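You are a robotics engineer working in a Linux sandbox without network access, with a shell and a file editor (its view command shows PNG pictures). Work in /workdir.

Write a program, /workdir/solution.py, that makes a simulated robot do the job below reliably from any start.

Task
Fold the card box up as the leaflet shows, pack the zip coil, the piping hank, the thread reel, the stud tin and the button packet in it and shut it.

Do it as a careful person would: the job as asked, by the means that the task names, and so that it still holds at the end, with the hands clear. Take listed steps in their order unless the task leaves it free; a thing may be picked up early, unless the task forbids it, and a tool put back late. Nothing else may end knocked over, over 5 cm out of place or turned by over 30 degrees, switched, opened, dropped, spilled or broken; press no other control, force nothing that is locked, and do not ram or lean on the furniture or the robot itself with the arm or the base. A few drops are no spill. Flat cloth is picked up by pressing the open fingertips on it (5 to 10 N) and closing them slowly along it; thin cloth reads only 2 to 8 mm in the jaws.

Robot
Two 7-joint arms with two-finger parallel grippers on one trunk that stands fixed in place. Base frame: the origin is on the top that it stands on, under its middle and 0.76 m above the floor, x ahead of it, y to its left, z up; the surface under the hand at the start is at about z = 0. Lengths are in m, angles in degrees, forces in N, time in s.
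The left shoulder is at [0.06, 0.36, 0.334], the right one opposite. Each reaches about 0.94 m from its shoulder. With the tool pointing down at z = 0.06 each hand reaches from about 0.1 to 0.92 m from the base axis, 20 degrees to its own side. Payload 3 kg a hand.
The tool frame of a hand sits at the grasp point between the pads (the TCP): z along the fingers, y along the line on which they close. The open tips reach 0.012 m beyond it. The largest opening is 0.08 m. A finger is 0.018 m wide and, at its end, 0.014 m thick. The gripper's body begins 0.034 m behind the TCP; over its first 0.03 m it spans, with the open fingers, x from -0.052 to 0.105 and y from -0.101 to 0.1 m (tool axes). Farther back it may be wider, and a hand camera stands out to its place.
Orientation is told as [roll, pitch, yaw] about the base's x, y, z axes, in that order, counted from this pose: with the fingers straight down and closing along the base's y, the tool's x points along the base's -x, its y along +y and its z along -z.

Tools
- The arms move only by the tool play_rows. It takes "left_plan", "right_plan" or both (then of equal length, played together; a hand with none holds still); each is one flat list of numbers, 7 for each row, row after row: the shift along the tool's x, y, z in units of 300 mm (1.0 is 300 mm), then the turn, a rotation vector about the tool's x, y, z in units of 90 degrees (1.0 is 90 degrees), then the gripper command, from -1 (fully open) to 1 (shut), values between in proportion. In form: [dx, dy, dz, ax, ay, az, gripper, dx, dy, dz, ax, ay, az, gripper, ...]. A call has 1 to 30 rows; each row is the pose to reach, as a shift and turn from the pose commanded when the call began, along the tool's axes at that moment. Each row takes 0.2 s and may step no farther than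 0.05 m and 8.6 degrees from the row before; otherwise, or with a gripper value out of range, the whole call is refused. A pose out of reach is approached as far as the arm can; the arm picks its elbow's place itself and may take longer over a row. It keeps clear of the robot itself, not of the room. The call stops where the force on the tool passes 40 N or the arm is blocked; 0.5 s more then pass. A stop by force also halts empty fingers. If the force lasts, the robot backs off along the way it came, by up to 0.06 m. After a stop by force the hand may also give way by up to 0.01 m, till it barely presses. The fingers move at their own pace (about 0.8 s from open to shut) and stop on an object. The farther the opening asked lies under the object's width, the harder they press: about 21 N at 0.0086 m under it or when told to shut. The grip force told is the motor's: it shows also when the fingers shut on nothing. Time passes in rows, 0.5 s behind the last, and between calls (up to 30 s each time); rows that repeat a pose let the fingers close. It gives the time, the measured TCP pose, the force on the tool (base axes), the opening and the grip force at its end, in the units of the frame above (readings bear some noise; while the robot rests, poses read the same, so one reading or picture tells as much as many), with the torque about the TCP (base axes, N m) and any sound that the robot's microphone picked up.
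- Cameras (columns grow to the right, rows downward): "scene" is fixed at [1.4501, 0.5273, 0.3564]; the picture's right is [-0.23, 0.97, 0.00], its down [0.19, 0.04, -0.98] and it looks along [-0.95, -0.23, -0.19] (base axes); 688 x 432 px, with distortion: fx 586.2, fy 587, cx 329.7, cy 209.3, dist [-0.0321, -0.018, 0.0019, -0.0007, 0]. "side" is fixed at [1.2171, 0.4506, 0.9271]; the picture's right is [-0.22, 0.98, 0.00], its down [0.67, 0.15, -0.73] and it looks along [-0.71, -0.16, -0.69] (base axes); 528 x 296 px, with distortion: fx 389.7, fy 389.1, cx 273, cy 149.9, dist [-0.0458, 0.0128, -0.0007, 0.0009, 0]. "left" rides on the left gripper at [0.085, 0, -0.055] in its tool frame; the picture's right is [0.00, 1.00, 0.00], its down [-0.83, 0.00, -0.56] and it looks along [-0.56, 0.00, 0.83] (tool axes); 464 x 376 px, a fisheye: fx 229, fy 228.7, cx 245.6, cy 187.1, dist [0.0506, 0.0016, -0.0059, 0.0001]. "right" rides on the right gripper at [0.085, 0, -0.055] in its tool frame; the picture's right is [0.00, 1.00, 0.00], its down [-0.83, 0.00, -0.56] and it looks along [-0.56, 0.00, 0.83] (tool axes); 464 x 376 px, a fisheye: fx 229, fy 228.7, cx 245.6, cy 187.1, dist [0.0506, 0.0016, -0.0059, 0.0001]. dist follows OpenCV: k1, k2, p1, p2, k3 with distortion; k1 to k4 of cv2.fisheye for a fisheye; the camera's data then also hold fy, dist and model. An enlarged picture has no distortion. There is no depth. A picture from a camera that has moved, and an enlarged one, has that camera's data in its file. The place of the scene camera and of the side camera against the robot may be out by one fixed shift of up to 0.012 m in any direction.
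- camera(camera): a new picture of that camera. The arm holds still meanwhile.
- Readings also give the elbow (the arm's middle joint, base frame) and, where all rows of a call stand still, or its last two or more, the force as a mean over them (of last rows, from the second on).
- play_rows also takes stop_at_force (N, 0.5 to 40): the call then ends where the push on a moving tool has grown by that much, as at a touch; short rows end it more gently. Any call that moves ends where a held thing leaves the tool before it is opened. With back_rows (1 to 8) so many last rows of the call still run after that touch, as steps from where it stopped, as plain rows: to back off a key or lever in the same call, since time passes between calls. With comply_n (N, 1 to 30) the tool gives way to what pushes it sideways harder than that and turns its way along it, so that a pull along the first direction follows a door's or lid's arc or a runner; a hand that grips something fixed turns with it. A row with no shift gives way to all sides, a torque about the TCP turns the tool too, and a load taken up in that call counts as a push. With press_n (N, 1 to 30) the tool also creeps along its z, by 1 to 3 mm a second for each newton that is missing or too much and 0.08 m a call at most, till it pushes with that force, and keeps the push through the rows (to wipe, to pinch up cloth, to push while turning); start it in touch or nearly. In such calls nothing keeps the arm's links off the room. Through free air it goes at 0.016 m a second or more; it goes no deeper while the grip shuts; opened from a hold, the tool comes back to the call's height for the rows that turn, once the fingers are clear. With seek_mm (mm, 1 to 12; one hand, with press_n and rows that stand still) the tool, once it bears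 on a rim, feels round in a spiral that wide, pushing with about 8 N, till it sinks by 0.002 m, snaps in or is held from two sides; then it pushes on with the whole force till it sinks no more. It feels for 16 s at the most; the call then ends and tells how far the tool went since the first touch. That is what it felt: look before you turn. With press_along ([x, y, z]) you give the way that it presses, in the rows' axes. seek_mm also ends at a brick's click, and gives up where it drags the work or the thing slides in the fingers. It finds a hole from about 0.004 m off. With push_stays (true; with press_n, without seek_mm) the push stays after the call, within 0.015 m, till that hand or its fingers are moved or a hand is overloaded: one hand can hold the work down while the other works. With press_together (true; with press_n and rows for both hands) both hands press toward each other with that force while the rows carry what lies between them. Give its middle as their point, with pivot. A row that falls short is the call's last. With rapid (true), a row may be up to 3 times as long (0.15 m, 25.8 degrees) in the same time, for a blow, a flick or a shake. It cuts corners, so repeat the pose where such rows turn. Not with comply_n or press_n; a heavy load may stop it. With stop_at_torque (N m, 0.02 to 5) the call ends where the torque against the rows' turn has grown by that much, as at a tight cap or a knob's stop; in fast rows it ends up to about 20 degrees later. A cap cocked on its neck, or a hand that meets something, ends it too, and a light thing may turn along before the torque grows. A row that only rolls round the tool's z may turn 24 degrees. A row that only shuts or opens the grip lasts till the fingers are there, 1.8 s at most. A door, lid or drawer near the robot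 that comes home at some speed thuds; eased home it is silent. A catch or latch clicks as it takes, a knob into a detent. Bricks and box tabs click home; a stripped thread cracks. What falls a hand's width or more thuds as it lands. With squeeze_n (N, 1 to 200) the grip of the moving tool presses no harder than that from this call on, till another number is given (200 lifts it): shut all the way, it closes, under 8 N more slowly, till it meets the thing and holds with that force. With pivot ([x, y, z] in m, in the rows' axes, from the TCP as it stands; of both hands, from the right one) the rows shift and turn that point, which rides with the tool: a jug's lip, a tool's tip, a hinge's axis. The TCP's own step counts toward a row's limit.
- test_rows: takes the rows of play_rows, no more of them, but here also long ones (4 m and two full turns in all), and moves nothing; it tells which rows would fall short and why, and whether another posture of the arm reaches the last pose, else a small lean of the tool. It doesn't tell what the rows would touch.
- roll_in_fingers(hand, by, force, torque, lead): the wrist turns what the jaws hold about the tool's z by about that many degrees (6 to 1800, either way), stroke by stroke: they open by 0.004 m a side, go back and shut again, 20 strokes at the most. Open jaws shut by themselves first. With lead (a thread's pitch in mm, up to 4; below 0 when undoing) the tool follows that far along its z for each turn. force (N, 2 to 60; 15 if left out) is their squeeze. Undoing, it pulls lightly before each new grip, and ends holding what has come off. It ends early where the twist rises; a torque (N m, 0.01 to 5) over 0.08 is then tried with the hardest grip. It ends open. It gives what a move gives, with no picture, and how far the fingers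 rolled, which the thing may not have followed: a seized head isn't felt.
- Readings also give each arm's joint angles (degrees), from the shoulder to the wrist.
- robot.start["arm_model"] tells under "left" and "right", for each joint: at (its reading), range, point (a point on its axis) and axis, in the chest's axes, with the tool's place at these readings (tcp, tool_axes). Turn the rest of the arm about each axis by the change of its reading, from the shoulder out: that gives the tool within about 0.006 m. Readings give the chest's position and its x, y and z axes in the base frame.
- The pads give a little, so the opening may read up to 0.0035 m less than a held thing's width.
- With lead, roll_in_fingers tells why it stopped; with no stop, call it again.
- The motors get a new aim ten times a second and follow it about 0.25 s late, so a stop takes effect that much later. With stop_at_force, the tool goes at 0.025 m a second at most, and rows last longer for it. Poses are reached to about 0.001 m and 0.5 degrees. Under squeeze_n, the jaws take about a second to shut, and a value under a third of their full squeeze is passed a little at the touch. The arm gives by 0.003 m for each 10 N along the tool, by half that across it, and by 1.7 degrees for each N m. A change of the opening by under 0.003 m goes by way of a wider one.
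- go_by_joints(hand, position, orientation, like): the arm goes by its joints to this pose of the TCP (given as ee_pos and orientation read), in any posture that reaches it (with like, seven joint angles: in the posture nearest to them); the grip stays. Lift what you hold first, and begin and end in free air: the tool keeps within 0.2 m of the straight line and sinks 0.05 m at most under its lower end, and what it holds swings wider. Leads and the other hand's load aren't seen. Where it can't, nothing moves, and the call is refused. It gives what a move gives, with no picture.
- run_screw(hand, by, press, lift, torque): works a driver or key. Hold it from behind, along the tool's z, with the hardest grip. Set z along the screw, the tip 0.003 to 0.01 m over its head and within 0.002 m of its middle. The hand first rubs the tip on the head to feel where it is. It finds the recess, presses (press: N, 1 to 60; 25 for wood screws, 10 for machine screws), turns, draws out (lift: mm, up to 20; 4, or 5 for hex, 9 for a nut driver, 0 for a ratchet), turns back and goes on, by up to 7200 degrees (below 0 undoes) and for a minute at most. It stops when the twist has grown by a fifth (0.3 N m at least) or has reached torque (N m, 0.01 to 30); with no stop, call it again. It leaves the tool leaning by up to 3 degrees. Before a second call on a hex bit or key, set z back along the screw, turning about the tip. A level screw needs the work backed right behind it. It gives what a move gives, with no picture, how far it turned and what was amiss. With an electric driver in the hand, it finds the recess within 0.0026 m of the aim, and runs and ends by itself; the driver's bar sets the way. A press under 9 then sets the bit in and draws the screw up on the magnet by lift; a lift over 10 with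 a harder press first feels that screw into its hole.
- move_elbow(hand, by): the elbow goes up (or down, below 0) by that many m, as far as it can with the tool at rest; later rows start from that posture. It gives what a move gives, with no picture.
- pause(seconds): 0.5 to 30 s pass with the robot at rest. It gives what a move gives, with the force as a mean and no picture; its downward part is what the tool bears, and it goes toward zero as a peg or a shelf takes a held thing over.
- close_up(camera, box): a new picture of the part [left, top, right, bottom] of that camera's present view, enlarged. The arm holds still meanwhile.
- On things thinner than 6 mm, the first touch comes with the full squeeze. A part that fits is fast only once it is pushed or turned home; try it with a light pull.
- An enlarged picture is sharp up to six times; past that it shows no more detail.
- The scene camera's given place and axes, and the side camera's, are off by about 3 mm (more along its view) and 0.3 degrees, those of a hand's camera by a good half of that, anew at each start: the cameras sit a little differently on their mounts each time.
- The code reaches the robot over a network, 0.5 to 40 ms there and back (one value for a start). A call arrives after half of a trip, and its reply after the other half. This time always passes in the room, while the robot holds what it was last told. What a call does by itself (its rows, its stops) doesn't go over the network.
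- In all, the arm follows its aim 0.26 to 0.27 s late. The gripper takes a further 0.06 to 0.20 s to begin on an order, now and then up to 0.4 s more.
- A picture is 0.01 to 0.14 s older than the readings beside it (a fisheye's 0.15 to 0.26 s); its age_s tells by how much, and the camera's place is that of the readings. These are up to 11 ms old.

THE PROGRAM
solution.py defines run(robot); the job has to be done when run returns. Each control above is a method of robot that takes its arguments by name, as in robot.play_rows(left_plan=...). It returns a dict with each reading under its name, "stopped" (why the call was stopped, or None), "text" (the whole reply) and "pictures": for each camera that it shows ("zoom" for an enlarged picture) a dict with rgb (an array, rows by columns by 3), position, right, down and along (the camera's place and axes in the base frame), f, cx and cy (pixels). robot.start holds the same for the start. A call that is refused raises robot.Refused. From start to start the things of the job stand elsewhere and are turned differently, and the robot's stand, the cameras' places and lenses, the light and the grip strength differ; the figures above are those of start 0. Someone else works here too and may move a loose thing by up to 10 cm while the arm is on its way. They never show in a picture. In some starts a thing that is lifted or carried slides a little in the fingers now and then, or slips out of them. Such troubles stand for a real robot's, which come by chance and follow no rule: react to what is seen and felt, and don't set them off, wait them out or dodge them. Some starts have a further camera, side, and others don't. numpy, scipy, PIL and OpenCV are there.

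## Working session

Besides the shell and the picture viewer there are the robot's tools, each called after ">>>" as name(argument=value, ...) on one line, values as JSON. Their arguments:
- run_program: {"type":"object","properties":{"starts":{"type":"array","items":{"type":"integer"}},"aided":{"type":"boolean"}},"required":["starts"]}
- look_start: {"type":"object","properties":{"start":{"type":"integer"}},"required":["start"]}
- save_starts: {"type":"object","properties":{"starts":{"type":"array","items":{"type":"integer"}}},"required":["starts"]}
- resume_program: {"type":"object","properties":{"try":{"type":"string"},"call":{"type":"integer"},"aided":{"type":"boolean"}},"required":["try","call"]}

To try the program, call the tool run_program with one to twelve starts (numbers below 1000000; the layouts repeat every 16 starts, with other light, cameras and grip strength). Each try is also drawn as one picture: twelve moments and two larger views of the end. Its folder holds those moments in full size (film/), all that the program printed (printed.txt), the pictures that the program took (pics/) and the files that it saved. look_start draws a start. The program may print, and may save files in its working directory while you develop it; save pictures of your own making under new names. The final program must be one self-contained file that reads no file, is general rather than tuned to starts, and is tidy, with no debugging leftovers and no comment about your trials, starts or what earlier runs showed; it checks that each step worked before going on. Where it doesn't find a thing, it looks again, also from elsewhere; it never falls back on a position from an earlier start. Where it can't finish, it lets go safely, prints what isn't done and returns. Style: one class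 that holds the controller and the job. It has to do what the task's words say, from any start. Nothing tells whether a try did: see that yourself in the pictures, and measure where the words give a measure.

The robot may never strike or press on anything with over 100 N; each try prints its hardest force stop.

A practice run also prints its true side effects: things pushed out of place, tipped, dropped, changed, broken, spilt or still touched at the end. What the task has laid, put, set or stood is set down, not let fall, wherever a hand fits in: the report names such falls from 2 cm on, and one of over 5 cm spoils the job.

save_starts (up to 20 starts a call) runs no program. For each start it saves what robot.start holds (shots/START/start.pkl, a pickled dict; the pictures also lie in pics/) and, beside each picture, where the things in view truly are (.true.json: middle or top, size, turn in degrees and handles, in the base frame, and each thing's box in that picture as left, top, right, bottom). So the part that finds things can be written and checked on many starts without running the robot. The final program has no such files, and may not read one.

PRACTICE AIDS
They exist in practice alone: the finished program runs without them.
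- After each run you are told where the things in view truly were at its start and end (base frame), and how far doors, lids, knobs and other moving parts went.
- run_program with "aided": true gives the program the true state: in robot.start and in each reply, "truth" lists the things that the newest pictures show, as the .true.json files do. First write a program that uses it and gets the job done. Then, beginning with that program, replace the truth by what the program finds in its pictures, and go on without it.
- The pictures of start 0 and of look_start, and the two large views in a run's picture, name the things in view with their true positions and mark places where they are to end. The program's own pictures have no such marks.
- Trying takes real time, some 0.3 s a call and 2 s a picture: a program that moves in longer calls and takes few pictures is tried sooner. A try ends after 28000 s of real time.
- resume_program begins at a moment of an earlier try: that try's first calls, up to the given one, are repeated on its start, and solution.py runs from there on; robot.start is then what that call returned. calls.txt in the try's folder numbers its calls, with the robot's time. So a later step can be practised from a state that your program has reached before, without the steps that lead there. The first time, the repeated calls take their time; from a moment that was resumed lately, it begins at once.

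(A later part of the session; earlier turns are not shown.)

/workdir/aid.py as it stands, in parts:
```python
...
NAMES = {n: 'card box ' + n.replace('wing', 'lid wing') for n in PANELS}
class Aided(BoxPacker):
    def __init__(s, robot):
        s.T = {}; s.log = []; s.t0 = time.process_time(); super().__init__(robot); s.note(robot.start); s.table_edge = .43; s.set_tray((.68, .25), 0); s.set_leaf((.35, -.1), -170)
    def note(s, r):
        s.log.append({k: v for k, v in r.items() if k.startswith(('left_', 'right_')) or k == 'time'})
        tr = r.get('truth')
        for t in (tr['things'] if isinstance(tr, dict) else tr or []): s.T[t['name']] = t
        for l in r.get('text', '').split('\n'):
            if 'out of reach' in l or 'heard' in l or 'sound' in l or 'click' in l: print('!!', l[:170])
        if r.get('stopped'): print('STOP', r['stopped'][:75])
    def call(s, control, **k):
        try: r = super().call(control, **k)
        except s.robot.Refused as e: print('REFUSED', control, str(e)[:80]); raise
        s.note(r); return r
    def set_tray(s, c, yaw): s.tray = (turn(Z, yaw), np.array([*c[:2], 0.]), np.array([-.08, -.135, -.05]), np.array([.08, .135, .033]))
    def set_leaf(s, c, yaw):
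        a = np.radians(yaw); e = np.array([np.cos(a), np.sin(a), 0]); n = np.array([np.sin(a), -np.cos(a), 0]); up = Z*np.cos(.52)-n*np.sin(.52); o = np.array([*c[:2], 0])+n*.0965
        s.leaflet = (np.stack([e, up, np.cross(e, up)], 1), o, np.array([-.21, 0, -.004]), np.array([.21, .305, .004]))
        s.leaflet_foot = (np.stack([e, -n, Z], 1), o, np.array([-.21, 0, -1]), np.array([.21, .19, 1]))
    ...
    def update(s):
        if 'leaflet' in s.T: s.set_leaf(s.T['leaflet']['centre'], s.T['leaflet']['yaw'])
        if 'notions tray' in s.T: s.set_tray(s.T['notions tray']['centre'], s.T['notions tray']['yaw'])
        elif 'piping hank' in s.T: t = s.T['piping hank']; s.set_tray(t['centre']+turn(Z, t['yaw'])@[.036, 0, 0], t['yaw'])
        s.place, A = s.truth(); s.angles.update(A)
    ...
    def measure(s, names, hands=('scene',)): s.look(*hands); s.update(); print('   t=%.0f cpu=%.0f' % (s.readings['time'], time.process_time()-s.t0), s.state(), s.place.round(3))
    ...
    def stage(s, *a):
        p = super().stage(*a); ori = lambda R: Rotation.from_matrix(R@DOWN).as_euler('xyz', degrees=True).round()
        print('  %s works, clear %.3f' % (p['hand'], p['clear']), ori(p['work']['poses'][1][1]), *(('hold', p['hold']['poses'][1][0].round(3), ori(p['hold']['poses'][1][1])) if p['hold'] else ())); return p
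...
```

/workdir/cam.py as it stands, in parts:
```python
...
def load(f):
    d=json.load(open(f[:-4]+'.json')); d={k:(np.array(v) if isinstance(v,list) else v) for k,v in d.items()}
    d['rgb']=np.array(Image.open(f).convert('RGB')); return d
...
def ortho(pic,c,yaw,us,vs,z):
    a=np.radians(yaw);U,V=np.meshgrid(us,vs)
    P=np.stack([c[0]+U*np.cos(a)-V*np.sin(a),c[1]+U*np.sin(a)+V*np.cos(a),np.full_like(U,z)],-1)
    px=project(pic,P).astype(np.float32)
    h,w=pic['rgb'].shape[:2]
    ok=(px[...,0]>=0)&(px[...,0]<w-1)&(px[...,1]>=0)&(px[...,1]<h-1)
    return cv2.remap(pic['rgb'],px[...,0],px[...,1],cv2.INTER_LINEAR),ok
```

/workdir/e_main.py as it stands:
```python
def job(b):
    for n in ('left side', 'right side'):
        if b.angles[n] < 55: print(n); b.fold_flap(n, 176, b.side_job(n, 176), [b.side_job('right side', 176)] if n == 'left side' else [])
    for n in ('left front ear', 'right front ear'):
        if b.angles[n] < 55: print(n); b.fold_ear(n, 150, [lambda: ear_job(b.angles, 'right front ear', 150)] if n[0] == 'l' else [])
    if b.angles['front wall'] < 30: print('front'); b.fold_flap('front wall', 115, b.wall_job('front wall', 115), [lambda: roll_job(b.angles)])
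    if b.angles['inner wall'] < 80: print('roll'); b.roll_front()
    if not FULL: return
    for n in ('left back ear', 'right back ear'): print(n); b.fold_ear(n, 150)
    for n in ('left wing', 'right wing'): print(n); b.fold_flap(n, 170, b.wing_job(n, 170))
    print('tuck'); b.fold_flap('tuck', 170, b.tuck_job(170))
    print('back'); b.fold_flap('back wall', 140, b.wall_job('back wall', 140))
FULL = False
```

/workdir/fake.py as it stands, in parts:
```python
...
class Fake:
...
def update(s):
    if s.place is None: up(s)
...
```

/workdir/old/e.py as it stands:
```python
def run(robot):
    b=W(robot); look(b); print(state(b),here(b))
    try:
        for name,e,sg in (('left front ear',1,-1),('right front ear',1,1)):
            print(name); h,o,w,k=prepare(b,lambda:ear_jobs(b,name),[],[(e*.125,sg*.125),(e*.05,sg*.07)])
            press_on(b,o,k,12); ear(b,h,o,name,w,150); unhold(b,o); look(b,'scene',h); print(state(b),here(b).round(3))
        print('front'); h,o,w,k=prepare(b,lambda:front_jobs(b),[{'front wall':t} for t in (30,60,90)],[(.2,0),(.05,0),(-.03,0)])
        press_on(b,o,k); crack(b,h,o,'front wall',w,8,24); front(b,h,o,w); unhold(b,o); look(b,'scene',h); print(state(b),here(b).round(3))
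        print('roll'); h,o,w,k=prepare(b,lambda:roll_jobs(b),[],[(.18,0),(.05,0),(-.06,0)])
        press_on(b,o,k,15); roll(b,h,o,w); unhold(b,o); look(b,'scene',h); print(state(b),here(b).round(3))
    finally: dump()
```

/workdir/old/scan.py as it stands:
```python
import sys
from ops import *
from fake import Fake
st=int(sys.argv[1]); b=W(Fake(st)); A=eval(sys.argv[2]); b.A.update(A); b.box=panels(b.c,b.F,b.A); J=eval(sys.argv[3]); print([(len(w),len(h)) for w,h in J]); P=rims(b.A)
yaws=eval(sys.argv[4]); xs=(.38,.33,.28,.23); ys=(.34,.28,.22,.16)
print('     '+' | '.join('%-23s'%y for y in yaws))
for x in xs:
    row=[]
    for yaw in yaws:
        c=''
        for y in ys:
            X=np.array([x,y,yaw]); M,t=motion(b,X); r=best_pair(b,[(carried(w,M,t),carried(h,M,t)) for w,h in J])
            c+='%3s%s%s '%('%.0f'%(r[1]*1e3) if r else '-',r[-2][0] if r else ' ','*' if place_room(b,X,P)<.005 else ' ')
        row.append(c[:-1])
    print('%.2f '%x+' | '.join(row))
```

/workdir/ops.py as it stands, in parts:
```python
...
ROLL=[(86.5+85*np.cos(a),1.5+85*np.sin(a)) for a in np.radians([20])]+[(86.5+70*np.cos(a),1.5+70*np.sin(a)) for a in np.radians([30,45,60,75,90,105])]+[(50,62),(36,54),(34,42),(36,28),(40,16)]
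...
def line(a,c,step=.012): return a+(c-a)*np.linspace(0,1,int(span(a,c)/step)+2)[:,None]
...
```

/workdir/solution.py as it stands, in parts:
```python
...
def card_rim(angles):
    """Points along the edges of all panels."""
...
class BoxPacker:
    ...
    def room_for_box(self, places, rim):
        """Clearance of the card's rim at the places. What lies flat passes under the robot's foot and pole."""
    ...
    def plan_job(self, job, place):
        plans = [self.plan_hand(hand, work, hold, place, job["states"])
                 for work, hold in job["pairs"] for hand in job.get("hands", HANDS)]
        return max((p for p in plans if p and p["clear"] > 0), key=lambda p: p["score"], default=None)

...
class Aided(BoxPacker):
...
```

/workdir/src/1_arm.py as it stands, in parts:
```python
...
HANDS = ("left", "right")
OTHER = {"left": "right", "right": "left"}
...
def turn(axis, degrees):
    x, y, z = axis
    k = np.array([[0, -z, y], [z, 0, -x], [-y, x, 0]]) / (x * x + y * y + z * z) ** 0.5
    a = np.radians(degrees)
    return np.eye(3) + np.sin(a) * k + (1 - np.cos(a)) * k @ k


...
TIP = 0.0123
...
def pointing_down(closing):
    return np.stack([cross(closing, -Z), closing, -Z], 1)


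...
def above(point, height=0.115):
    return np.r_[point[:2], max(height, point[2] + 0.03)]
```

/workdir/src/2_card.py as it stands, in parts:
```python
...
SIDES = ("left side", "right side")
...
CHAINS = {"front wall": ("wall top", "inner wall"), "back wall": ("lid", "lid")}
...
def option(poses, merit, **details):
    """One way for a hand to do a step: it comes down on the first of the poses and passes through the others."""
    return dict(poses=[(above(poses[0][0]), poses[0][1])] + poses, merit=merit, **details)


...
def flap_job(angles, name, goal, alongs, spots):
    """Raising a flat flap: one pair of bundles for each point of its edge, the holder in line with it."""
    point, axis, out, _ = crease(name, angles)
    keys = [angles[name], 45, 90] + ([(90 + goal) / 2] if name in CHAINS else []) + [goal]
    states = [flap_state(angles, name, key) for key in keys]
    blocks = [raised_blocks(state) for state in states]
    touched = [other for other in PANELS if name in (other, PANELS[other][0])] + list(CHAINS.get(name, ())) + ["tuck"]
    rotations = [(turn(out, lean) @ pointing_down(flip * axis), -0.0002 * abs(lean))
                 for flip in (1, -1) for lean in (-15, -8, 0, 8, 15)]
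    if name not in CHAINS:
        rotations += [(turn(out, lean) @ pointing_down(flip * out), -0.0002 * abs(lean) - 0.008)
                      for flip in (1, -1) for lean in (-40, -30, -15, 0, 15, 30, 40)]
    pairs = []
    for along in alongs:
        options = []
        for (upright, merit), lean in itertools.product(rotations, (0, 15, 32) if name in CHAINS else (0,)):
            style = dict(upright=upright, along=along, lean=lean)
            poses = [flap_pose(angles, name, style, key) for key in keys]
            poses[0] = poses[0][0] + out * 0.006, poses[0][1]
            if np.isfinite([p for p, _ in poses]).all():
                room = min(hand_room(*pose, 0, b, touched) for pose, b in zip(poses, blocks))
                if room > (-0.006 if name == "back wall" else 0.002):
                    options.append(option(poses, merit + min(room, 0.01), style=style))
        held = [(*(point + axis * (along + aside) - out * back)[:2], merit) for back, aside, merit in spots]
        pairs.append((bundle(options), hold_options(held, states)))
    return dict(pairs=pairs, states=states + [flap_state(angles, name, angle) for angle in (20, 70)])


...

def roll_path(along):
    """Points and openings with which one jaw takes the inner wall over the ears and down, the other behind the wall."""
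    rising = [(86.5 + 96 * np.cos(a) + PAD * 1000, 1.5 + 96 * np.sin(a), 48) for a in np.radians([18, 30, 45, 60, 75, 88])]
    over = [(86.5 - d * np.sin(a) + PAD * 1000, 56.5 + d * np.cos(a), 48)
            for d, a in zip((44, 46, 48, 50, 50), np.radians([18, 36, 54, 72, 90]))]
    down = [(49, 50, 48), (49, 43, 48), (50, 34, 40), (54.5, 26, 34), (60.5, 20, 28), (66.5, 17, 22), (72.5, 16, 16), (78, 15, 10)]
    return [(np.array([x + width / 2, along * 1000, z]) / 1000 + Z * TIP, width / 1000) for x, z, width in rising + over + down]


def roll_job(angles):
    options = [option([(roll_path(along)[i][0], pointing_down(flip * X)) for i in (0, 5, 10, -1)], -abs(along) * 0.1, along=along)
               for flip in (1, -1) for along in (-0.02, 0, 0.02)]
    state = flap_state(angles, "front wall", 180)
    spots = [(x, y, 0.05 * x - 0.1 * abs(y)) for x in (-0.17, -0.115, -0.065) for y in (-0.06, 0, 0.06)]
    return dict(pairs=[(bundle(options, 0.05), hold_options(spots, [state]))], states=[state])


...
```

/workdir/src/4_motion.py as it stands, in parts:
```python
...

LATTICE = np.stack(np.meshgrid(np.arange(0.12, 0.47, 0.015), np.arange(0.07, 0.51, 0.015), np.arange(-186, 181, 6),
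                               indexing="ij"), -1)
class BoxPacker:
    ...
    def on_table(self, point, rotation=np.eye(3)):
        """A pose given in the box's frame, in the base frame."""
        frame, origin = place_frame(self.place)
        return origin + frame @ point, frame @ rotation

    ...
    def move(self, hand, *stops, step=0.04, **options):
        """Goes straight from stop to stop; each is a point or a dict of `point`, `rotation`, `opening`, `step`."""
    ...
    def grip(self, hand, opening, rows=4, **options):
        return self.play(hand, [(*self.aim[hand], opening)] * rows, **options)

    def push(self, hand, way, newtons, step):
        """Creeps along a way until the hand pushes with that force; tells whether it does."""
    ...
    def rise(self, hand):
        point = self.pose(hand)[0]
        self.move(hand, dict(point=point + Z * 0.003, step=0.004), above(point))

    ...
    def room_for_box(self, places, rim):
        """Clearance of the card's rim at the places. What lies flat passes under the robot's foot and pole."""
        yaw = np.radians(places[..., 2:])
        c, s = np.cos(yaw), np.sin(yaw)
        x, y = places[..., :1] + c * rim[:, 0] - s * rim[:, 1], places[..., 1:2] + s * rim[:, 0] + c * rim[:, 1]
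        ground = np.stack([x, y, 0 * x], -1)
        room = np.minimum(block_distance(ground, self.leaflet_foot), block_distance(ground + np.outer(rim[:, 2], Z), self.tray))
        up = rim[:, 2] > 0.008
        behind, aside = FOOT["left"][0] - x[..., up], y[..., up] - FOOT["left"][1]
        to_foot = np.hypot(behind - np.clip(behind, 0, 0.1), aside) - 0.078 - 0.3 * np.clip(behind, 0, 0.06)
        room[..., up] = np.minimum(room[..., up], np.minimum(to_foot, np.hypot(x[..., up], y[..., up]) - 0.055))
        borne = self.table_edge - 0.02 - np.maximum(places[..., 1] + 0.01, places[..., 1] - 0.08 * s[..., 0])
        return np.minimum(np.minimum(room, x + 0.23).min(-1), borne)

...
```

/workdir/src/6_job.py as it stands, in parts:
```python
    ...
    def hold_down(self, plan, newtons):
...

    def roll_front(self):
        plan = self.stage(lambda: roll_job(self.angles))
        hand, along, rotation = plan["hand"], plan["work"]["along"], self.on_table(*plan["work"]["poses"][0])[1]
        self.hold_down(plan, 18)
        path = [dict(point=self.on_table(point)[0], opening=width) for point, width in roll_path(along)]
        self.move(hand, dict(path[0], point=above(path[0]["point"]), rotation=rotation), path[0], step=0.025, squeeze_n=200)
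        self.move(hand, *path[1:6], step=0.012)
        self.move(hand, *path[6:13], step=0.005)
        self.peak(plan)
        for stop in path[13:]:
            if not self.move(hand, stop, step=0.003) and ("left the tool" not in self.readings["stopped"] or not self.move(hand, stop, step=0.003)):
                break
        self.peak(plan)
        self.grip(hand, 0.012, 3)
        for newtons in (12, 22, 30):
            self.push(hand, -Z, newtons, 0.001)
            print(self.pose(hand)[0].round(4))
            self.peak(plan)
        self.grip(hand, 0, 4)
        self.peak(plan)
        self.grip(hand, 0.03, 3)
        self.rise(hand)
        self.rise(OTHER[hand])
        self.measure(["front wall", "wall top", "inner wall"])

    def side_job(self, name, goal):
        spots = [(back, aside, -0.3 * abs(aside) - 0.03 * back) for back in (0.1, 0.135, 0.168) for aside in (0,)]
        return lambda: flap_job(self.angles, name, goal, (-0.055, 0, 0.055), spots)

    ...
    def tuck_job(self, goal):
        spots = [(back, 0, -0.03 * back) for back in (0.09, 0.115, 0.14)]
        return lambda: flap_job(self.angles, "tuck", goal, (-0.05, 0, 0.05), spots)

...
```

```bash
cd /workdir; export OMP_NUM_THREADS=1 OPENBLAS_NUM_THREADS=1; cp e.py old/e_roll_ok.py
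cat scan.py; cat lay.py | head -30; python3 - <<'EOF'
import glob,json,numpy as np
for i in range(16):
    T={}
    for f in glob.glob(f'shots/{i}/pics/*.true.json'):
        for t in json.load(open(f))['things']: T[t['name']]=t
    g=lambda n:(np.round(T[n]['centre'][:2],3).tolist(),T[n]['yaw']) if n in T else None
    print(i,g('card box'),g('leaflet'),g('notions tray'),g('piping hank'))
EOF
```

```text
"""scan.py start angles job yaws"""
import sys
from solution import *
from fake import Fake
b=Aided(Fake(int(sys.argv[1]))); b.update(); b.angles.update(eval(sys.argv[2])); J=eval(sys.argv[3]); J=J() if callable(J) else J; print([(len(w['options']),h and len(h['options'])) for w,h in J['pairs']])
P=np.vstack([card_rim(s) for s in J['states']+[b.angles]]); yaws=eval(sys.argv[4]); xs=(.38,.33,.28,.23); ys=(.40,.34,.28,.22,.16)
print('     '+'|'.join('%-24s'%y for y in yaws))
for x in xs:
    row=[]
    for yaw in yaws:
        c=''
        for y in ys:
            X_=np.array([x,y,yaw]); r=b.plan_job(J,X_)
            c+='%2s%s%s '%('%.0f'%(r['clear']*1e3) if r else '-',r['hand'][0] if r else ' ','*' if b.room_for_box(X_,P)<.005 else ' ')
        row.append(c[:-1])
    print('%.2f '%x+'|'.join(row))
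import json,glob,pickle,numpy as np,cv2
from PIL import Image
def truth(i):
    T={}
    for f in glob.glob(f'shots/{i}/pics/*.true.json'):
        for t in json.load(open(f))['things']: T[t['name']]=t
    return T
def rect(u0,u1,v0,v1): return [(u0,v0),(u1,v0),(u1,v1),(u0,v1)]
POL=[rect(-86.5,86.5,-101.5,101.5),rect(86.5,139.5,-103,103),rect(139.5,146.5,-99,99),rect(146.5,197.5,-98,98),rect(-139.5,-86.5,-103,103),rect(-307,-139.5,-97.5,97.5),[(-307,-93),(-307,93),(-353,82),(-353,-82)]]
for s in(1,-1):
    POL+=[rect(-83.5,83.5,s*101.5,s*154.5),[(-146,s*97.5),(-299,s*97.5),(-281,s*143.5),(-195,s*143.5)]]
    for e in(1,-1): POL.append([(e*83.5,s*104.5),(e*143,s*104.5),(e*143,s*143),(e*124,s*153),(e*83.5,s*153)])
if __name__=='__main__':
  ims=[]
  for i in range(16):
    T=truth(i); im=np.full((440,440,3),255,np.uint8); S=400
    px=lambda x,y:(int(220-(y-0.1)*S),int(440-(x+0.25)*S))
    b=T['card box']; a=np.radians(b['yaw']-90); c=b['centre']
    for P in POL:
        q=[px(c[0]+(u*np.cos(a)-v*np.sin(a))/1e3,c[1]+(u*np.sin(a)+v*np.cos(a))/1e3) for u,v in P]
        cv2.polylines(im,[np.array(q)],True,(180,100,0),1)
    for n,col in(('leaflet',(0,0,255)),('notions tray',(0,150,0)),('piping hank',(100,100,100)),('button packet',(0,100,0)),('zip coil',(0,0,150)),('stud tin',(100,100,100)),('thread reel',(200,0,0))):
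        if n not in T: continue
        t=T[n]; a=np.radians(t['yaw']); c=t['centre']; w,h=t['size'][:2]
        q=[px(c[0]+u*np.cos(a)-v*np.sin(a),c[1]+u*np.sin(a)+v*np.cos(a)) for u,v in rect(-w/2,w/2,-h/2,h/2)]
        cv2.polylines(im,[np.array(q)],True,col,1)
    for y in(0.36,-0.36): cv2.circle(im,px(0.06,y),int(0.08*S),(0,0,0),1)
    cv2.circle(im,px(0,0),int(0.045*S),(0,0,0),1)
    cv2.line(im,px(-0.25,0.44),px(0.72,0.44),(200,200,200));cv2.line(im,px(0.72,-0.4),px(0.72,0.44),(200,200,200))
    cv2.putText(im,str(i),(5,20),0,0.6,(0,0,0),1); cv2.rectangle(im,(0,0),(439,439),(0,0,0))
0 ([0.252, 0.255], 87.0) ([0.301, -0.117], 172.0) ([0.559, 0.266], 171.0) ([0.595, 0.26], 171.0)
1 ([0.25, 0.243], 95.0) ([0.406, -0.085], 166.0) ([0.56, 0.267], -3.0) ([0.524, 0.269], -3.0)
2 ([0.235, 0.299], 91.0) ([0.289, -0.112], 171.0) ([0.573, 0.203], -179.0) ([0.609, 0.203], -179.0)
3 ([0.242, 0.189], 101.0) ([0.35, -0.107], -175.0) ([0.559, 0.185], -5.0) ([0.524, 0.188], -5.0)
4 ([0.279, 0.179], 112.0) ([0.391, -0.145], 172.0) ([0.571, 0.274], -175.0) ([0.607, 0.276], -175.0)
5 ([0.252, 0.215], 62.0) ([0.313, -0.113], 166.0) ([0.553, 0.218], 2.0) ([0.517, 0.217], 2.0)
6 ([0.142, 0.177], 102.0) ([0.313, -0.133], -175.0) ([0.453, 0.312], -173.0) ([0.488, 0.316], -173.0)
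7 ([0.264, 0.223], 107.0) ([0.324, -0.156], 174.0) ([0.651, 0.217], 29.0) ([0.619, 0.2], 29.0)
8 ([0.26, 0.236], 61.0) ([0.374, -0.169], 166.0) ([0.557, 0.252], -174.0) ([0.592, 0.256], -175.0)
9 ([0.23, 0.189], 89.0) ([0.377, -0.113], -165.0) ([0.568, 0.257], 177.0) ([0.604, 0.255], 177.0)
10 ([0.253, 0.182], 54.0) ([0.398, -0.11], -175.0) ([0.552, 0.215], -173.0) ([0.588, 0.22], -173.0)
11 ([0.243, 0.34], 90.0) ([0.277, 0.01], 180.0) None ([0.7, 0.195], 152.0)
12 ([0.241, 0.289], 104.0) ([0.407, -0.137], 170.0) ([0.653, 0.173], -110.0) ([0.665, 0.207], -110.0)
13 ([0.302, 0.236], 93.0) ([0.381, -0.038], -167.0) None ([0.678, 0.309], -142.0)
14 ([0.271, 0.178], 73.0) ([0.328, -0.099], -174.0) ([0.653, 0.268], 39.0) ([0.625, 0.246], 39.0)
15 ([0.228, 0.276], 93.0) ([0.344, -0.152], -161.0) ([0.588, 0.197], -143.0) ([0.617, 0.219], -143.0)
```

View /workdir/runs/051_start4/film.png

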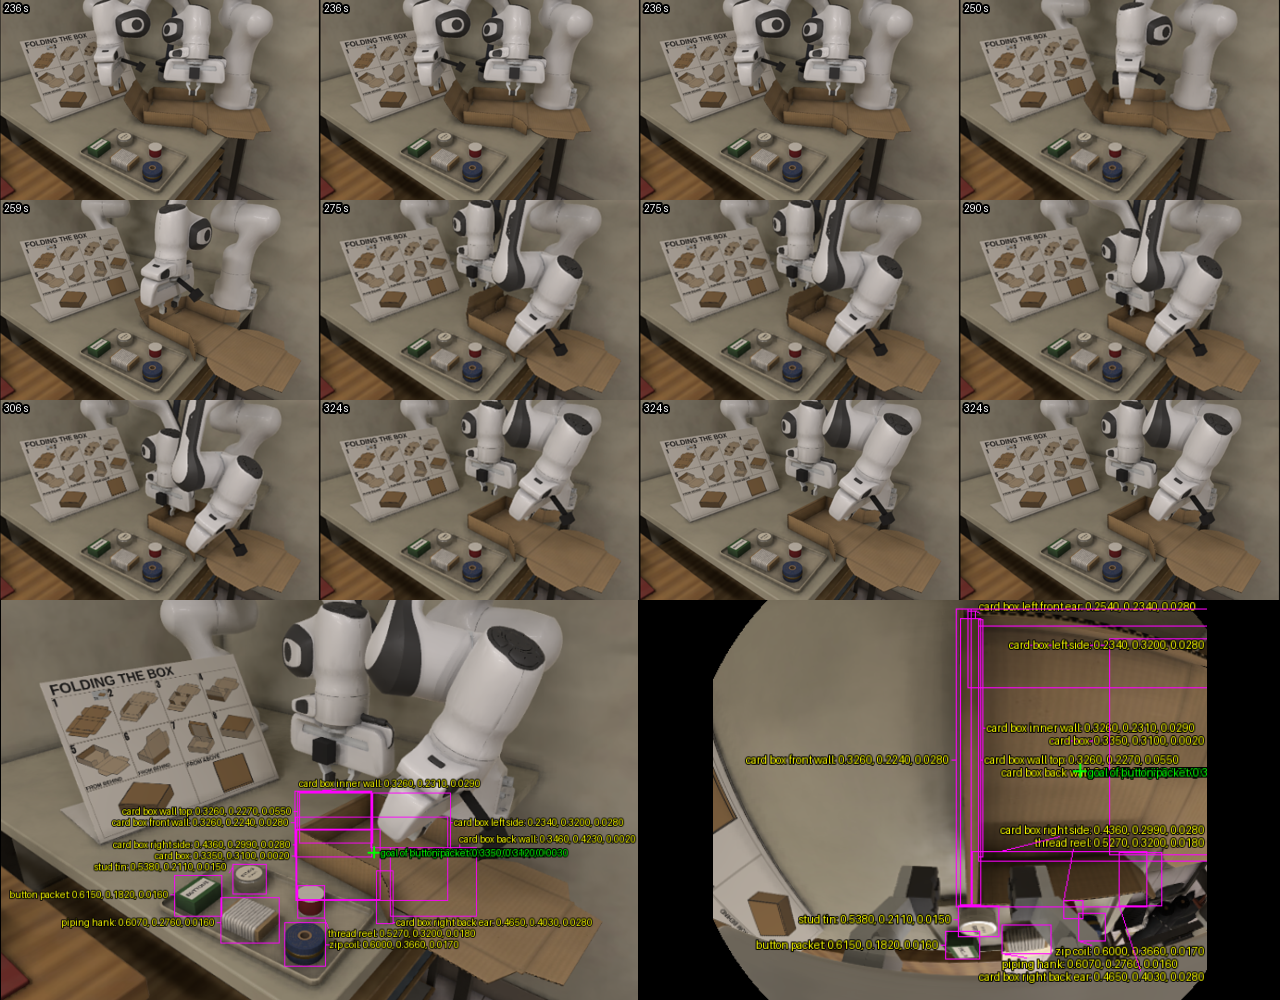

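```bash
cd /workdir; export OMP_NUM_THREADS=1 OPENBLAS_NUM_THREADS=1; cat > scan2.py <<'EOF'
"""scan2.py start angles job : feasible places by yaw"""
import sys,time
from solution import *
from fake import Fake
b=Aided(Fake(int(sys.argv[1]))); b.update(); b.angles.update(eval(sys.argv[2])); J=eval(sys.argv[3]); J=J() if callable(J) else J
print(sys.argv[1],sys.argv[3],[(len(w['options']),h and len(h['options'])) for w,h in J['pairs']])
P=np.vstack([card_rim(s) for s in J['states']+[b.angles]]); t=time.time()
for yaw in range(-180,180,15):
    pl=np.array([(x,y,yaw) for x in np.arange(.1,.47,.03) for y in np.arange(.07,.52,.03)]); pl=pl[b.room_for_box(pl,P)>.005]
    res=[(b.plan_job(J,p),p) for p in pl[:: max(1,len(pl)//14)]]; ok=[(r['clear'],r['hand'][0],p) for r,p in res if r and r['clear']>.004]
    if len(pl): print('%4d n=%d tried %d ok %d'%(yaw,len(pl),len(res),len(ok)),' '.join('%s%.0f(%.2f,%.2f)'%(h,c*1e3,*p[:2]) for c,h,p in sorted(ok,key=lambda o:-o[0])[:4]))
print('%.0fs'%(time.time()-t))
EOF
LOCK="{k:90 for k in ('front wall','wall top','inner wall','left side','right side','left front ear','right front ear')}|{'left back ear':77,'right back ear':77}"
(python3 scan2.py 0 "$LOCK" "b.tuck_job(176)" > w/s1.txt; python3 scan2.py 0 "$LOCK|{'tuck':92}" "b.wing_job('left wing',176)" >> w/s1.txt) & python3 scan2.py 0 "$LOCK|{'tuck':92}" "b.wing_job('right wing',176)" > w/s2.txt; wait; cat w/s1.txt w/s2.txt | grep -v "ok 0"
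```

```text
0 b.tuck_job(176) [(21, 55), (22, 57), (21, 55)]
12s
0 b.wing_job('left wing',176) [(17, 67)]
-165 n=2 tried 2 ok 1 l11(0.13,0.13)
  90 n=9 tried 9 ok 1 l7(0.25,0.37)
6s
0 b.wing_job('right wing',176) [(17, 67)]
  75 n=12 tried 12 ok 3 r18(0.34,0.31) r18(0.34,0.34) r18(0.37,0.34)
  90 n=9 tried 9 ok 6 r18(0.28,0.37) r18(0.31,0.34) r18(0.31,0.37) r8(0.28,0.34)
8s
```

```bash
cd /workdir; export OMP_NUM_THREADS=1 OPENBLAS_NUM_THREADS=1; cat cam.py; ls shots/4/pics; cat shots/4/pics/000_left.json; python3 -c "
import pickle;s=pickle.load(open('shots/4/start.pkl','rb'));print(s.keys());print({k:(v if k!='rgb' else v.shape) for k,v in s['pictures']['left'].items()});print({k:(v if k!='rgb' else v.shape) for k,v in s['pictures']['scene'].items()})"
```

```text
import numpy as np, cv2, json, glob
from PIL import Image
def load(f):
    d=json.load(open(f[:-4]+'.json')); d={k:(np.array(v) if isinstance(v,list) else v) for k,v in d.items()}
    d['rgb']=np.array(Image.open(f).convert('RGB')); return d
def project(pic,P):
    d=np.asarray(P,float)-pic['position']
    x,y,z=d@pic['right'],d@pic['down'],d@pic['along']
    k=pic.get('dist')
    if pic.get('model')=='fisheye':
        r=np.hypot(x,y)+1e-12; t=np.arctan2(r,z); t2=t*t
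        s=t*(1+t2*(k[0]+t2*(k[1]+t2*(k[2]+t2*k[3]))))/r; a,b=x*s,y*s
    else:
        z=np.maximum(z,1e-6); a,b=x/z,y/z
        if k is not None:
            r2=np.minimum(a*a+b*b,2); g=1+r2*(k[0]+r2*(k[1]+r2*k[4]))
            a,b=a*g+2*k[2]*a*b+k[3]*(r2+2*a*a),b*g+k[2]*(r2+2*b*b)+2*k[3]*a*b
    return np.stack([pic['f']*a+pic['cx'],pic.get('fy',pic['f'])*b+pic['cy']],-1)
def ortho(pic,c,yaw,us,vs,z):
    a=np.radians(yaw);U,V=np.meshgrid(us,vs)
    P=np.stack([c[0]+U*np.cos(a)-V*np.sin(a),c[1]+U*np.sin(a)+V*np.cos(a),np.full_like(U,z)],-1)
    px=project(pic,P).astype(np.float32)
    h,w=pic['rgb'].shape[:2]
    ok=(px[...,0]>=0)&(px[...,0]<w-1)&(px[...,1]>=0)&(px[...,1]<h-1)
    return cv2.remap(pic['rgb'],px[...,0],px[...,1],cv2.INTER_LINEAR),ok
000_left.json
000_left.png
000_left.true.json
000_right.json
000_right.png
000_right.true.json
000_scene.json
000_scene.png
000_scene.true.json
000_side.json
000_side.png
000_side.true.json
{"position": [0.2976, 0.4045, 0.2992], "right": [-0.0027, 1.0, 0.0023], "down": [0.8272, 0.0008, 0.5619], "along": [0.5619, 0.0034, -0.8272], "f": 229.0, "cx": 245.6, "cy": 187.1, "fy": 228.7, "dist": [0.0506, 0.0016, -0.0059, 0.0001], "model": "fisheye", "age_s": 0.23}dict_keys(['stopped', 'text', 'time', 'left_ee_pos', 'left_orientation', 'left_force', 'left_torque', 'left_grip_width', 'left_grasp_force', 'left_joint angles', 'left_elbow', 'right_ee_pos', 'right_orientation', 'right_force', 'right_torque', 'right_grip_width', 'right_grasp_force', 'right_joint angles', 'right_elbow', 'chest position', 'chest axes', 'pictures', 'arm_model'])
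{'position': array([0.2976, 0.4045, 0.2992]), 'right': array([-0.0027,  1.    ,  0.0023]), 'down': array([8.272e-01, 8.000e-04, 5.619e-01]), 'along': array([ 0.5619,  0.0034, -0.8272]), 'f': 229.0, 'cx': 245.6, 'cy': 187.1, 'fy': 228.7, 'dist': array([ 0.0506,  0.0016, -0.0059,  0.0001]), 'model': 'fisheye', 'age_s': 0.23, 'rgb': (376, 464, 3)}
{'position': array([0.9957, 0.6737, 0.4597]), 'right': array([-0.6061,  0.7954,  0.    ]), 'down': array([ 0.3352,  0.2555, -0.9068]), 'along': array([-0.7213, -0.5497, -0.4215]), 'f': 541.1, 'cx': 329.7, 'cy': 209.3, 'fy': 541.8, 'dist': array([-0.0321, -0.018 ,  0.0019, -0.0007,  0.    ]), 'model': 'radial', 'age_s': 0.042, 'rgb': (432, 688, 3)}
```

```bash
cd /workdir; export OMP_NUM_THREADS=1 OPENBLAS_NUM_THREADS=1; cat > t.py <<'EOF'
from cam import *
ims=[]
for i in range(16):
    p=load(f'shots/{i}/pics/000_scene.png'); us=np.arange(-.05,.85,.0025); vs=np.arange(-.2,.65,.0025)
    im,ok=ortho(p,(0,0),0,us,vs,0); im=np.ascontiguousarray((im*ok[...,None]).transpose(1,0,2))
    for y in (.4,.45,.5,.55): cv2.line(im,(int((y+.2)/.0025),0),(int((y+.2)/.0025),20),(255,255,0)); cv2.line(im,(int((y+.2)/.0025),340),(int((y+.2)/.0025),360),(255,255,0));  cv2.line(im,(int((y+.2)/.0025),200),(int((y+.2)/.0025),205),(255,255,0))
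    cv2.putText(im,str(i),(5,20),0,.7,(255,255,0),2); ims.append(im)
Image.fromarray(np.vstack([np.hstack(ims[4*r:4*r+4]) for r in range(4)])).save('w/o.png')
EOF
python3 t.py
```

```text
(no output)
```

View /workdir/w/o.png

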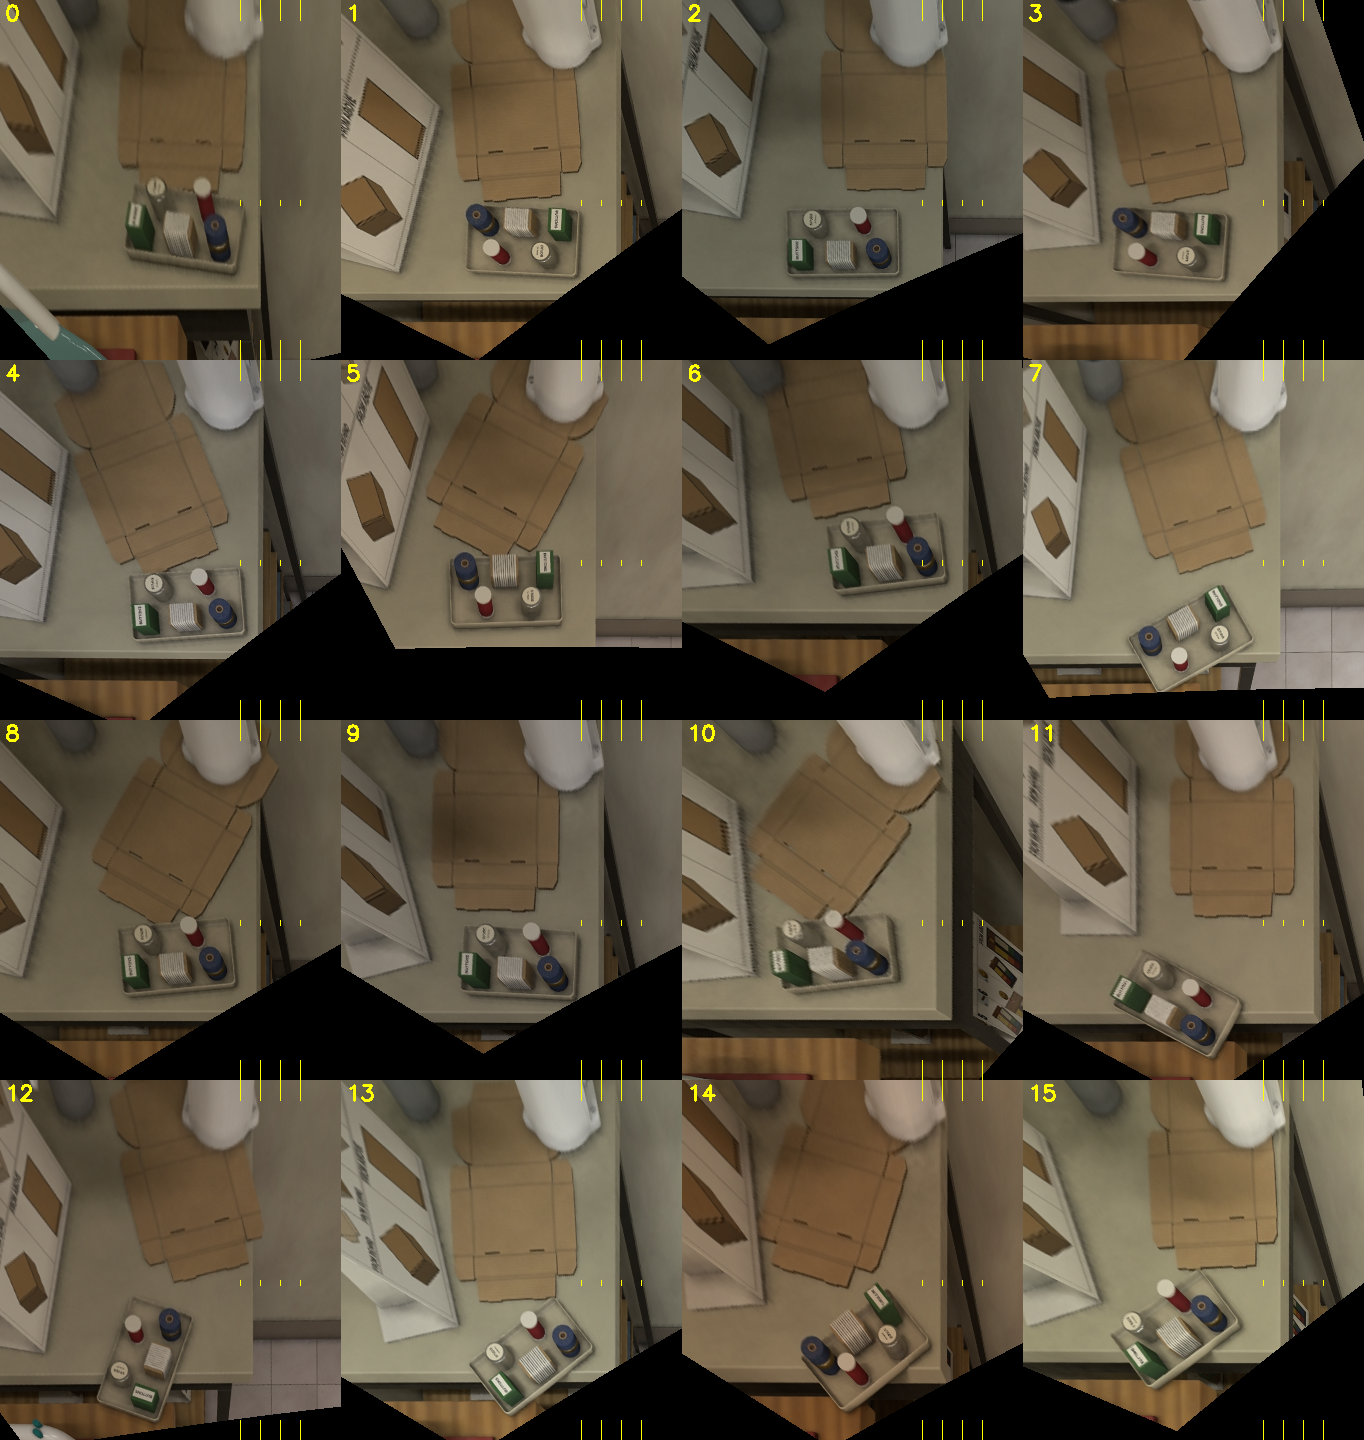

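```bash
cd /workdir; export OMP_NUM_THREADS=1 OPENBLAS_NUM_THREADS=1; python3 - <<'EOF'
import re
s=open('src/2_card.py').read()
a=s.index('def roll_path'); b=s.index('def roll_job')
s=s[:a]+'''def jaw_point(x, z, width, along):
    """Where the hand stands over the front wall when the pad nearer the lid has its lower edge at (x, z), all in mm."""
    return np.array([x + width / 2, along, z]) / 1000 + Z * TIP


def roll_path(along):
    """The way of the jaw that takes the inner wall over the ears and down, while the other one passes outside the wall.

    From level on it slides towards the crease, so that its friction doesn't drag the front wall against the ears.
    """
    rising = [(101 + r * np.cos(a), 1.5 + r * np.sin(a)) for r, a in zip((96, 96, 96, 97, 98, 100), np.radians([18, 30, 45, 60, 75, 88]))]
    over = [(101 - r * np.sin(a), 56 + r * np.cos(a)) for r, a in zip((47, 49, 52, 55), np.radians([18, 36, 54, 72]))]
    return [jaw_point(x, z, 50, along) for x, z in rising + over + [(51, 58), (57, 43), (58.5, 30), (58.5, 13)]]


'''+s[b:]
s=s.replace('''option([(roll_path(along)[i][0], pointing_down(flip * X)) for i in (0, 5, 10, -1)], -abs(along) * 0.1, along=along)
               for flip in (1, -1) for along in (-0.02, 0, 0.02)]''','''option([(roll_path(along)[i], pointing_down(flip * X)) for i in (0, 5, 9, -1)], -abs(along) * 0.0001, along=along)
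               for flip in (1, -1) for along in (-20, 0, 20)]''')
s=s.replace("        rotations += [(turn(out, lean) @ pointing_down(flip * out)","        rotations += [(turn(out, lean) @ pointing_down(flip * out)")
s=s.replace("(0, 15, 32) if name in CHAINS else (0,))","(0, 15, 32) if name in CHAINS else (0,) if name in SIDES else (0, 15))")
open('src/2_card.py','w').write(s)
s=open('src/6_job.py').read()
a=s.index('    def roll_front'); b=s.index('    def side_job')
s=s[:a]+'''    def roll_front(self):
        plan = self.stage(lambda: roll_job(self.angles))
        hand, along, rotation = plan["hand"], plan["work"]["along"], self.on_table(*plan["work"]["poses"][0])[1]
        self.hold_down(plan, 22)
        path = [self.on_table(point)[0] for point in roll_path(along)]
        self.move(hand, dict(point=above(path[0]), rotation=rotation, opening=0.05), path[0], step=0.025, squeeze_n=200)
        self.move(hand, *path[1:6], step=0.012)
        self.move(hand, *path[6:], step=0.0045)
        for width, z in ((36, 13), (28, 14), (20, 15), (14, 16), (0, 16), (0, 17), (0, 18), (0, 19), (0, 20)):
            stop = dict(point=self.on_table(jaw_point(83.5, z, 0, along))[0], opening=width / 1000)
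            self.move(hand, *[stop] * (3 if width else 8))
            print('   w', width, self.readings[f"{hand}_grip_width"])
            if self.readings[f"{hand}_grip_width"] < 0.0095:
                break
        for squeeze in (12, 7):
            self.grip(hand, 0, 4, squeeze_n=squeeze)
            self.push(hand, -Z, 30, 0.001)
        self.grip(hand, 0.03, 3, squeeze_n=200)
        self.rise(hand)
        self.rise(OTHER[hand])
        self.measure(["front wall", "wall top", "inner wall"])

'''+s[b:]
s=s.replace("for back in (0.09, 0.115, 0.14)]","for back in (0.115, 0.135, 0.147)]")
open('src/6_job.py','w').write(s)
s=open('src/4_motion.py').read()
s=s.replace("borne = self.table_edge - 0.02 - np.maximum(places[..., 1] + 0.01, places[..., 1] - 0.08 * s[..., 0])","borne = self.table_edge - 0.035 - np.maximum(places[..., 1] - 0.04 * s[..., 0], places[..., 1] - 0.08 * s[..., 0])")
s=s.replace("np.arange(0.07, 0.51, 0.015)","np.arange(0.07, 0.54, 0.015)")
open('src/4_motion.py','w').write(s)
a=open('aid.py').read()
a=a.replace("        if 'leaflet' in s.T: s.set_leaf(s.T['leaflet']['centre'], s.T['leaflet']['yaw'])\n","        if 'leaflet' in s.T: s.set_leaf(s.T['leaflet']['centre'], s.T['leaflet']['yaw']); s.table_edge = min(EDGES, key=lambda e: np.hypot(*(np.array(e[:2])-s.T['leaflet']['centre'][:2])))[2]\n")
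a=a.replace("class Aided","EDGES = [(.301,-.117,.448),(.406,-.085,.49),(.289,-.112,.45),(.35,-.107,.44),(.391,-.145,.44),(.313,-.113,.437),(.313,-.133,.5),(.324,-.156,.442),(.374,-.169,.44),(.377,-.113,.44),(.398,-.11,.435),(.277,.01,.525),(.407,-.137,.43),(.381,-.038,.485),(.328,-.099,.447),(.344,-.152,.45)]\nclass Aided")
a=a.replace("print('REFUSED', control, str(e)[:80]); raise","print('REF', end=' '); s.log.append(dict(refused=k, now={h: s.readings[h+'_joint angles'] for h in HANDS}, text=str(e))); raise")
a=a.replace("        s.note(r); return r","        s.note(r); s.log[-1]['call'] = control; s.log[-1]['like'] = k.get('like'); return r")
open('aid.py','w').write(a)
EOF
cp e_main.py e.py; ./mk.sh e.py
LOCK="{k:90 for k in ('front wall','wall top','inner wall','left side','right side','left front ear','right front ear')}|{'left back ear':77,'right back ear':77}"
(python3 scan2.py 4 "$LOCK" "b.tuck_job(176)" ; python3 scan2.py 4 "$LOCK|{'tuck':92}" "b.wing_job('left wing',176)";python3 scan2.py 4 "$LOCK|{'tuck':92}" "b.wing_job('right wing',176)") > w/s1.txt & (python3 scan2.py 13 "$LOCK" "b.tuck_job(176)" ; python3 scan2.py 13 "$LOCK|{'tuck':92}" "b.wing_job('left wing',176)";python3 scan2.py 13 "$LOCK|{'tuck':92}" "b.wing_job('right wing',176)") > w/s2.txt; wait; cat w/s1.txt w/s2.txt | grep -v "ok 0"
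```

```text
4 b.tuck_job(176) [(42, 58), (44, 56), (42, 58)]
-150 n=6 tried 6 ok 1 l4(0.13,0.13)
-135 n=8 tried 8 ok 1 l4(0.16,0.10)
-120 n=10 tried 10 ok 3 l4(0.13,0.13) l4(0.16,0.13) l4(0.22,0.25)
-105 n=28 tried 14 ok 5 l4(0.25,0.25) l4(0.19,0.13) l4(0.25,0.13) l4(0.28,0.28)
 -90 n=45 tried 15 ok 3 l4(0.28,0.19) l4(0.37,0.25) l4(0.34,0.25)
 -75 n=34 tried 17 ok 2 l4(0.28,0.22) l4(0.37,0.10)
  60 n=15 tried 15 ok 1 r4(0.34,0.37)
  90 n=16 tried 16 ok 1 r4(0.34,0.43)
 105 n=7 tried 7 ok 1 r4(0.28,0.43)
42s
4 b.wing_job('left wing',176) [(34, 67)]
-180 n=3 tried 3 ok 2 l10(0.16,0.13) l10(0.16,0.16)
-165 n=8 tried 8 ok 4 l11(0.13,0.13) l11(0.19,0.10) l7(0.13,0.10) l7(0.16,0.19)
  75 n=19 tried 19 ok 2 l10(0.31,0.31) l9(0.34,0.31)
  90 n=22 tried 22 ok 8 l15(0.31,0.40) l12(0.28,0.31) l11(0.31,0.37) l7(0.25,0.37)
 105 n=8 tried 8 ok 3 l16(0.25,0.40) l9(0.25,0.37) l7(0.25,0.43)
21s
4 b.wing_job('right wing',176) [(34, 67)]
 -60 n=16 tried 16 ok 1 l6(0.40,0.10)
  75 n=19 tried 19 ok 2 r18(0.34,0.31) r18(0.34,0.34)
  90 n=22 tried 22 ok 13 r18(0.28,0.37) r18(0.31,0.34) r18(0.31,0.37) r18(0.34,0.34)
 105 n=8 tried 8 ok 5 r18(0.28,0.34) r18(0.25,0.37) r16(0.25,0.40) r6(0.28,0.37)
21s
13 b.tuck_job(176) [(42, 58), (44, 56), (42, 58)]
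-150 n=8 tried 8 ok 3 l4(0.10,0.13) l4(0.13,0.16) l4(0.19,0.16)
-135 n=11 tried 11 ok 3 l4(0.19,0.16) l4(0.16,0.16) l4(0.19,0.19)
-120 n=26 tried 26 ok 3 l4(0.25,0.19) l4(0.22,0.22) l4(0.22,0.25)
-105 n=35 tried 18 ok 2 l4(0.25,0.28) l4(0.22,0.16)
 -90 n=44 tried 15 ok 5 l4(0.28,0.16) l4(0.37,0.25) l4(0.31,0.25) l4(0.28,0.25)
 -75 n=41 tried 21 ok 4 l4(0.43,0.22) l4(0.37,0.25) l4(0.28,0.22) l4(0.34,0.28)
 -60 n=32 tried 16 ok 2 l4(0.40,0.22) l4(0.40,0.28)
  45 n=22 tried 22 ok 2 r4(0.46,0.46) r4(0.40,0.40)
  60 n=20 tried 20 ok 3 r4(0.34,0.46) r4(0.40,0.43) r4(0.43,0.46)
60s
13 b.wing_job('left wing',176) [(34, 67)]
-165 n=5 tried 5 ok 3 l11(0.19,0.19) l10(0.22,0.19) l4(0.16,0.19)
-150 n=12 tried 12 ok 3 l17(0.19,0.16) l17(0.19,0.19) l17(0.19,0.22)
  90 n=17 tried 17 ok 4 l10(0.37,0.43) l7(0.28,0.40) l7(0.34,0.43) l4(0.37,0.46)
 105 n=15 tried 15 ok 12 l18(0.25,0.40) l18(0.28,0.40) l17(0.28,0.43) l17(0.25,0.37)
 120 n=6 tried 6 ok 3 l15(0.22,0.46) l10(0.25,0.40) l7(0.25,0.43)
19s
13 b.wing_job('right wing',176) [(34, 67)]
-150 n=12 tried 12 ok 1 r7(0.19,0.22)
  75 n=14 tried 14 ok 1 r5(0.40,0.40)
  90 n=17 tried 17 ok 8 r18(0.28,0.37) r18(0.34,0.40) r18(0.37,0.40) r18(0.37,0.43)
 105 n=15 tried 15 ok 12 r18(0.28,0.40) r18(0.28,0.43) r18(0.31,0.43) r18(0.31,0.46)
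 120 n=6 tried 6 ok 6 r18(0.25,0.43) r18(0.22,0.46) r17(0.25,0.40) r12(0.25,0.46)
20s
```

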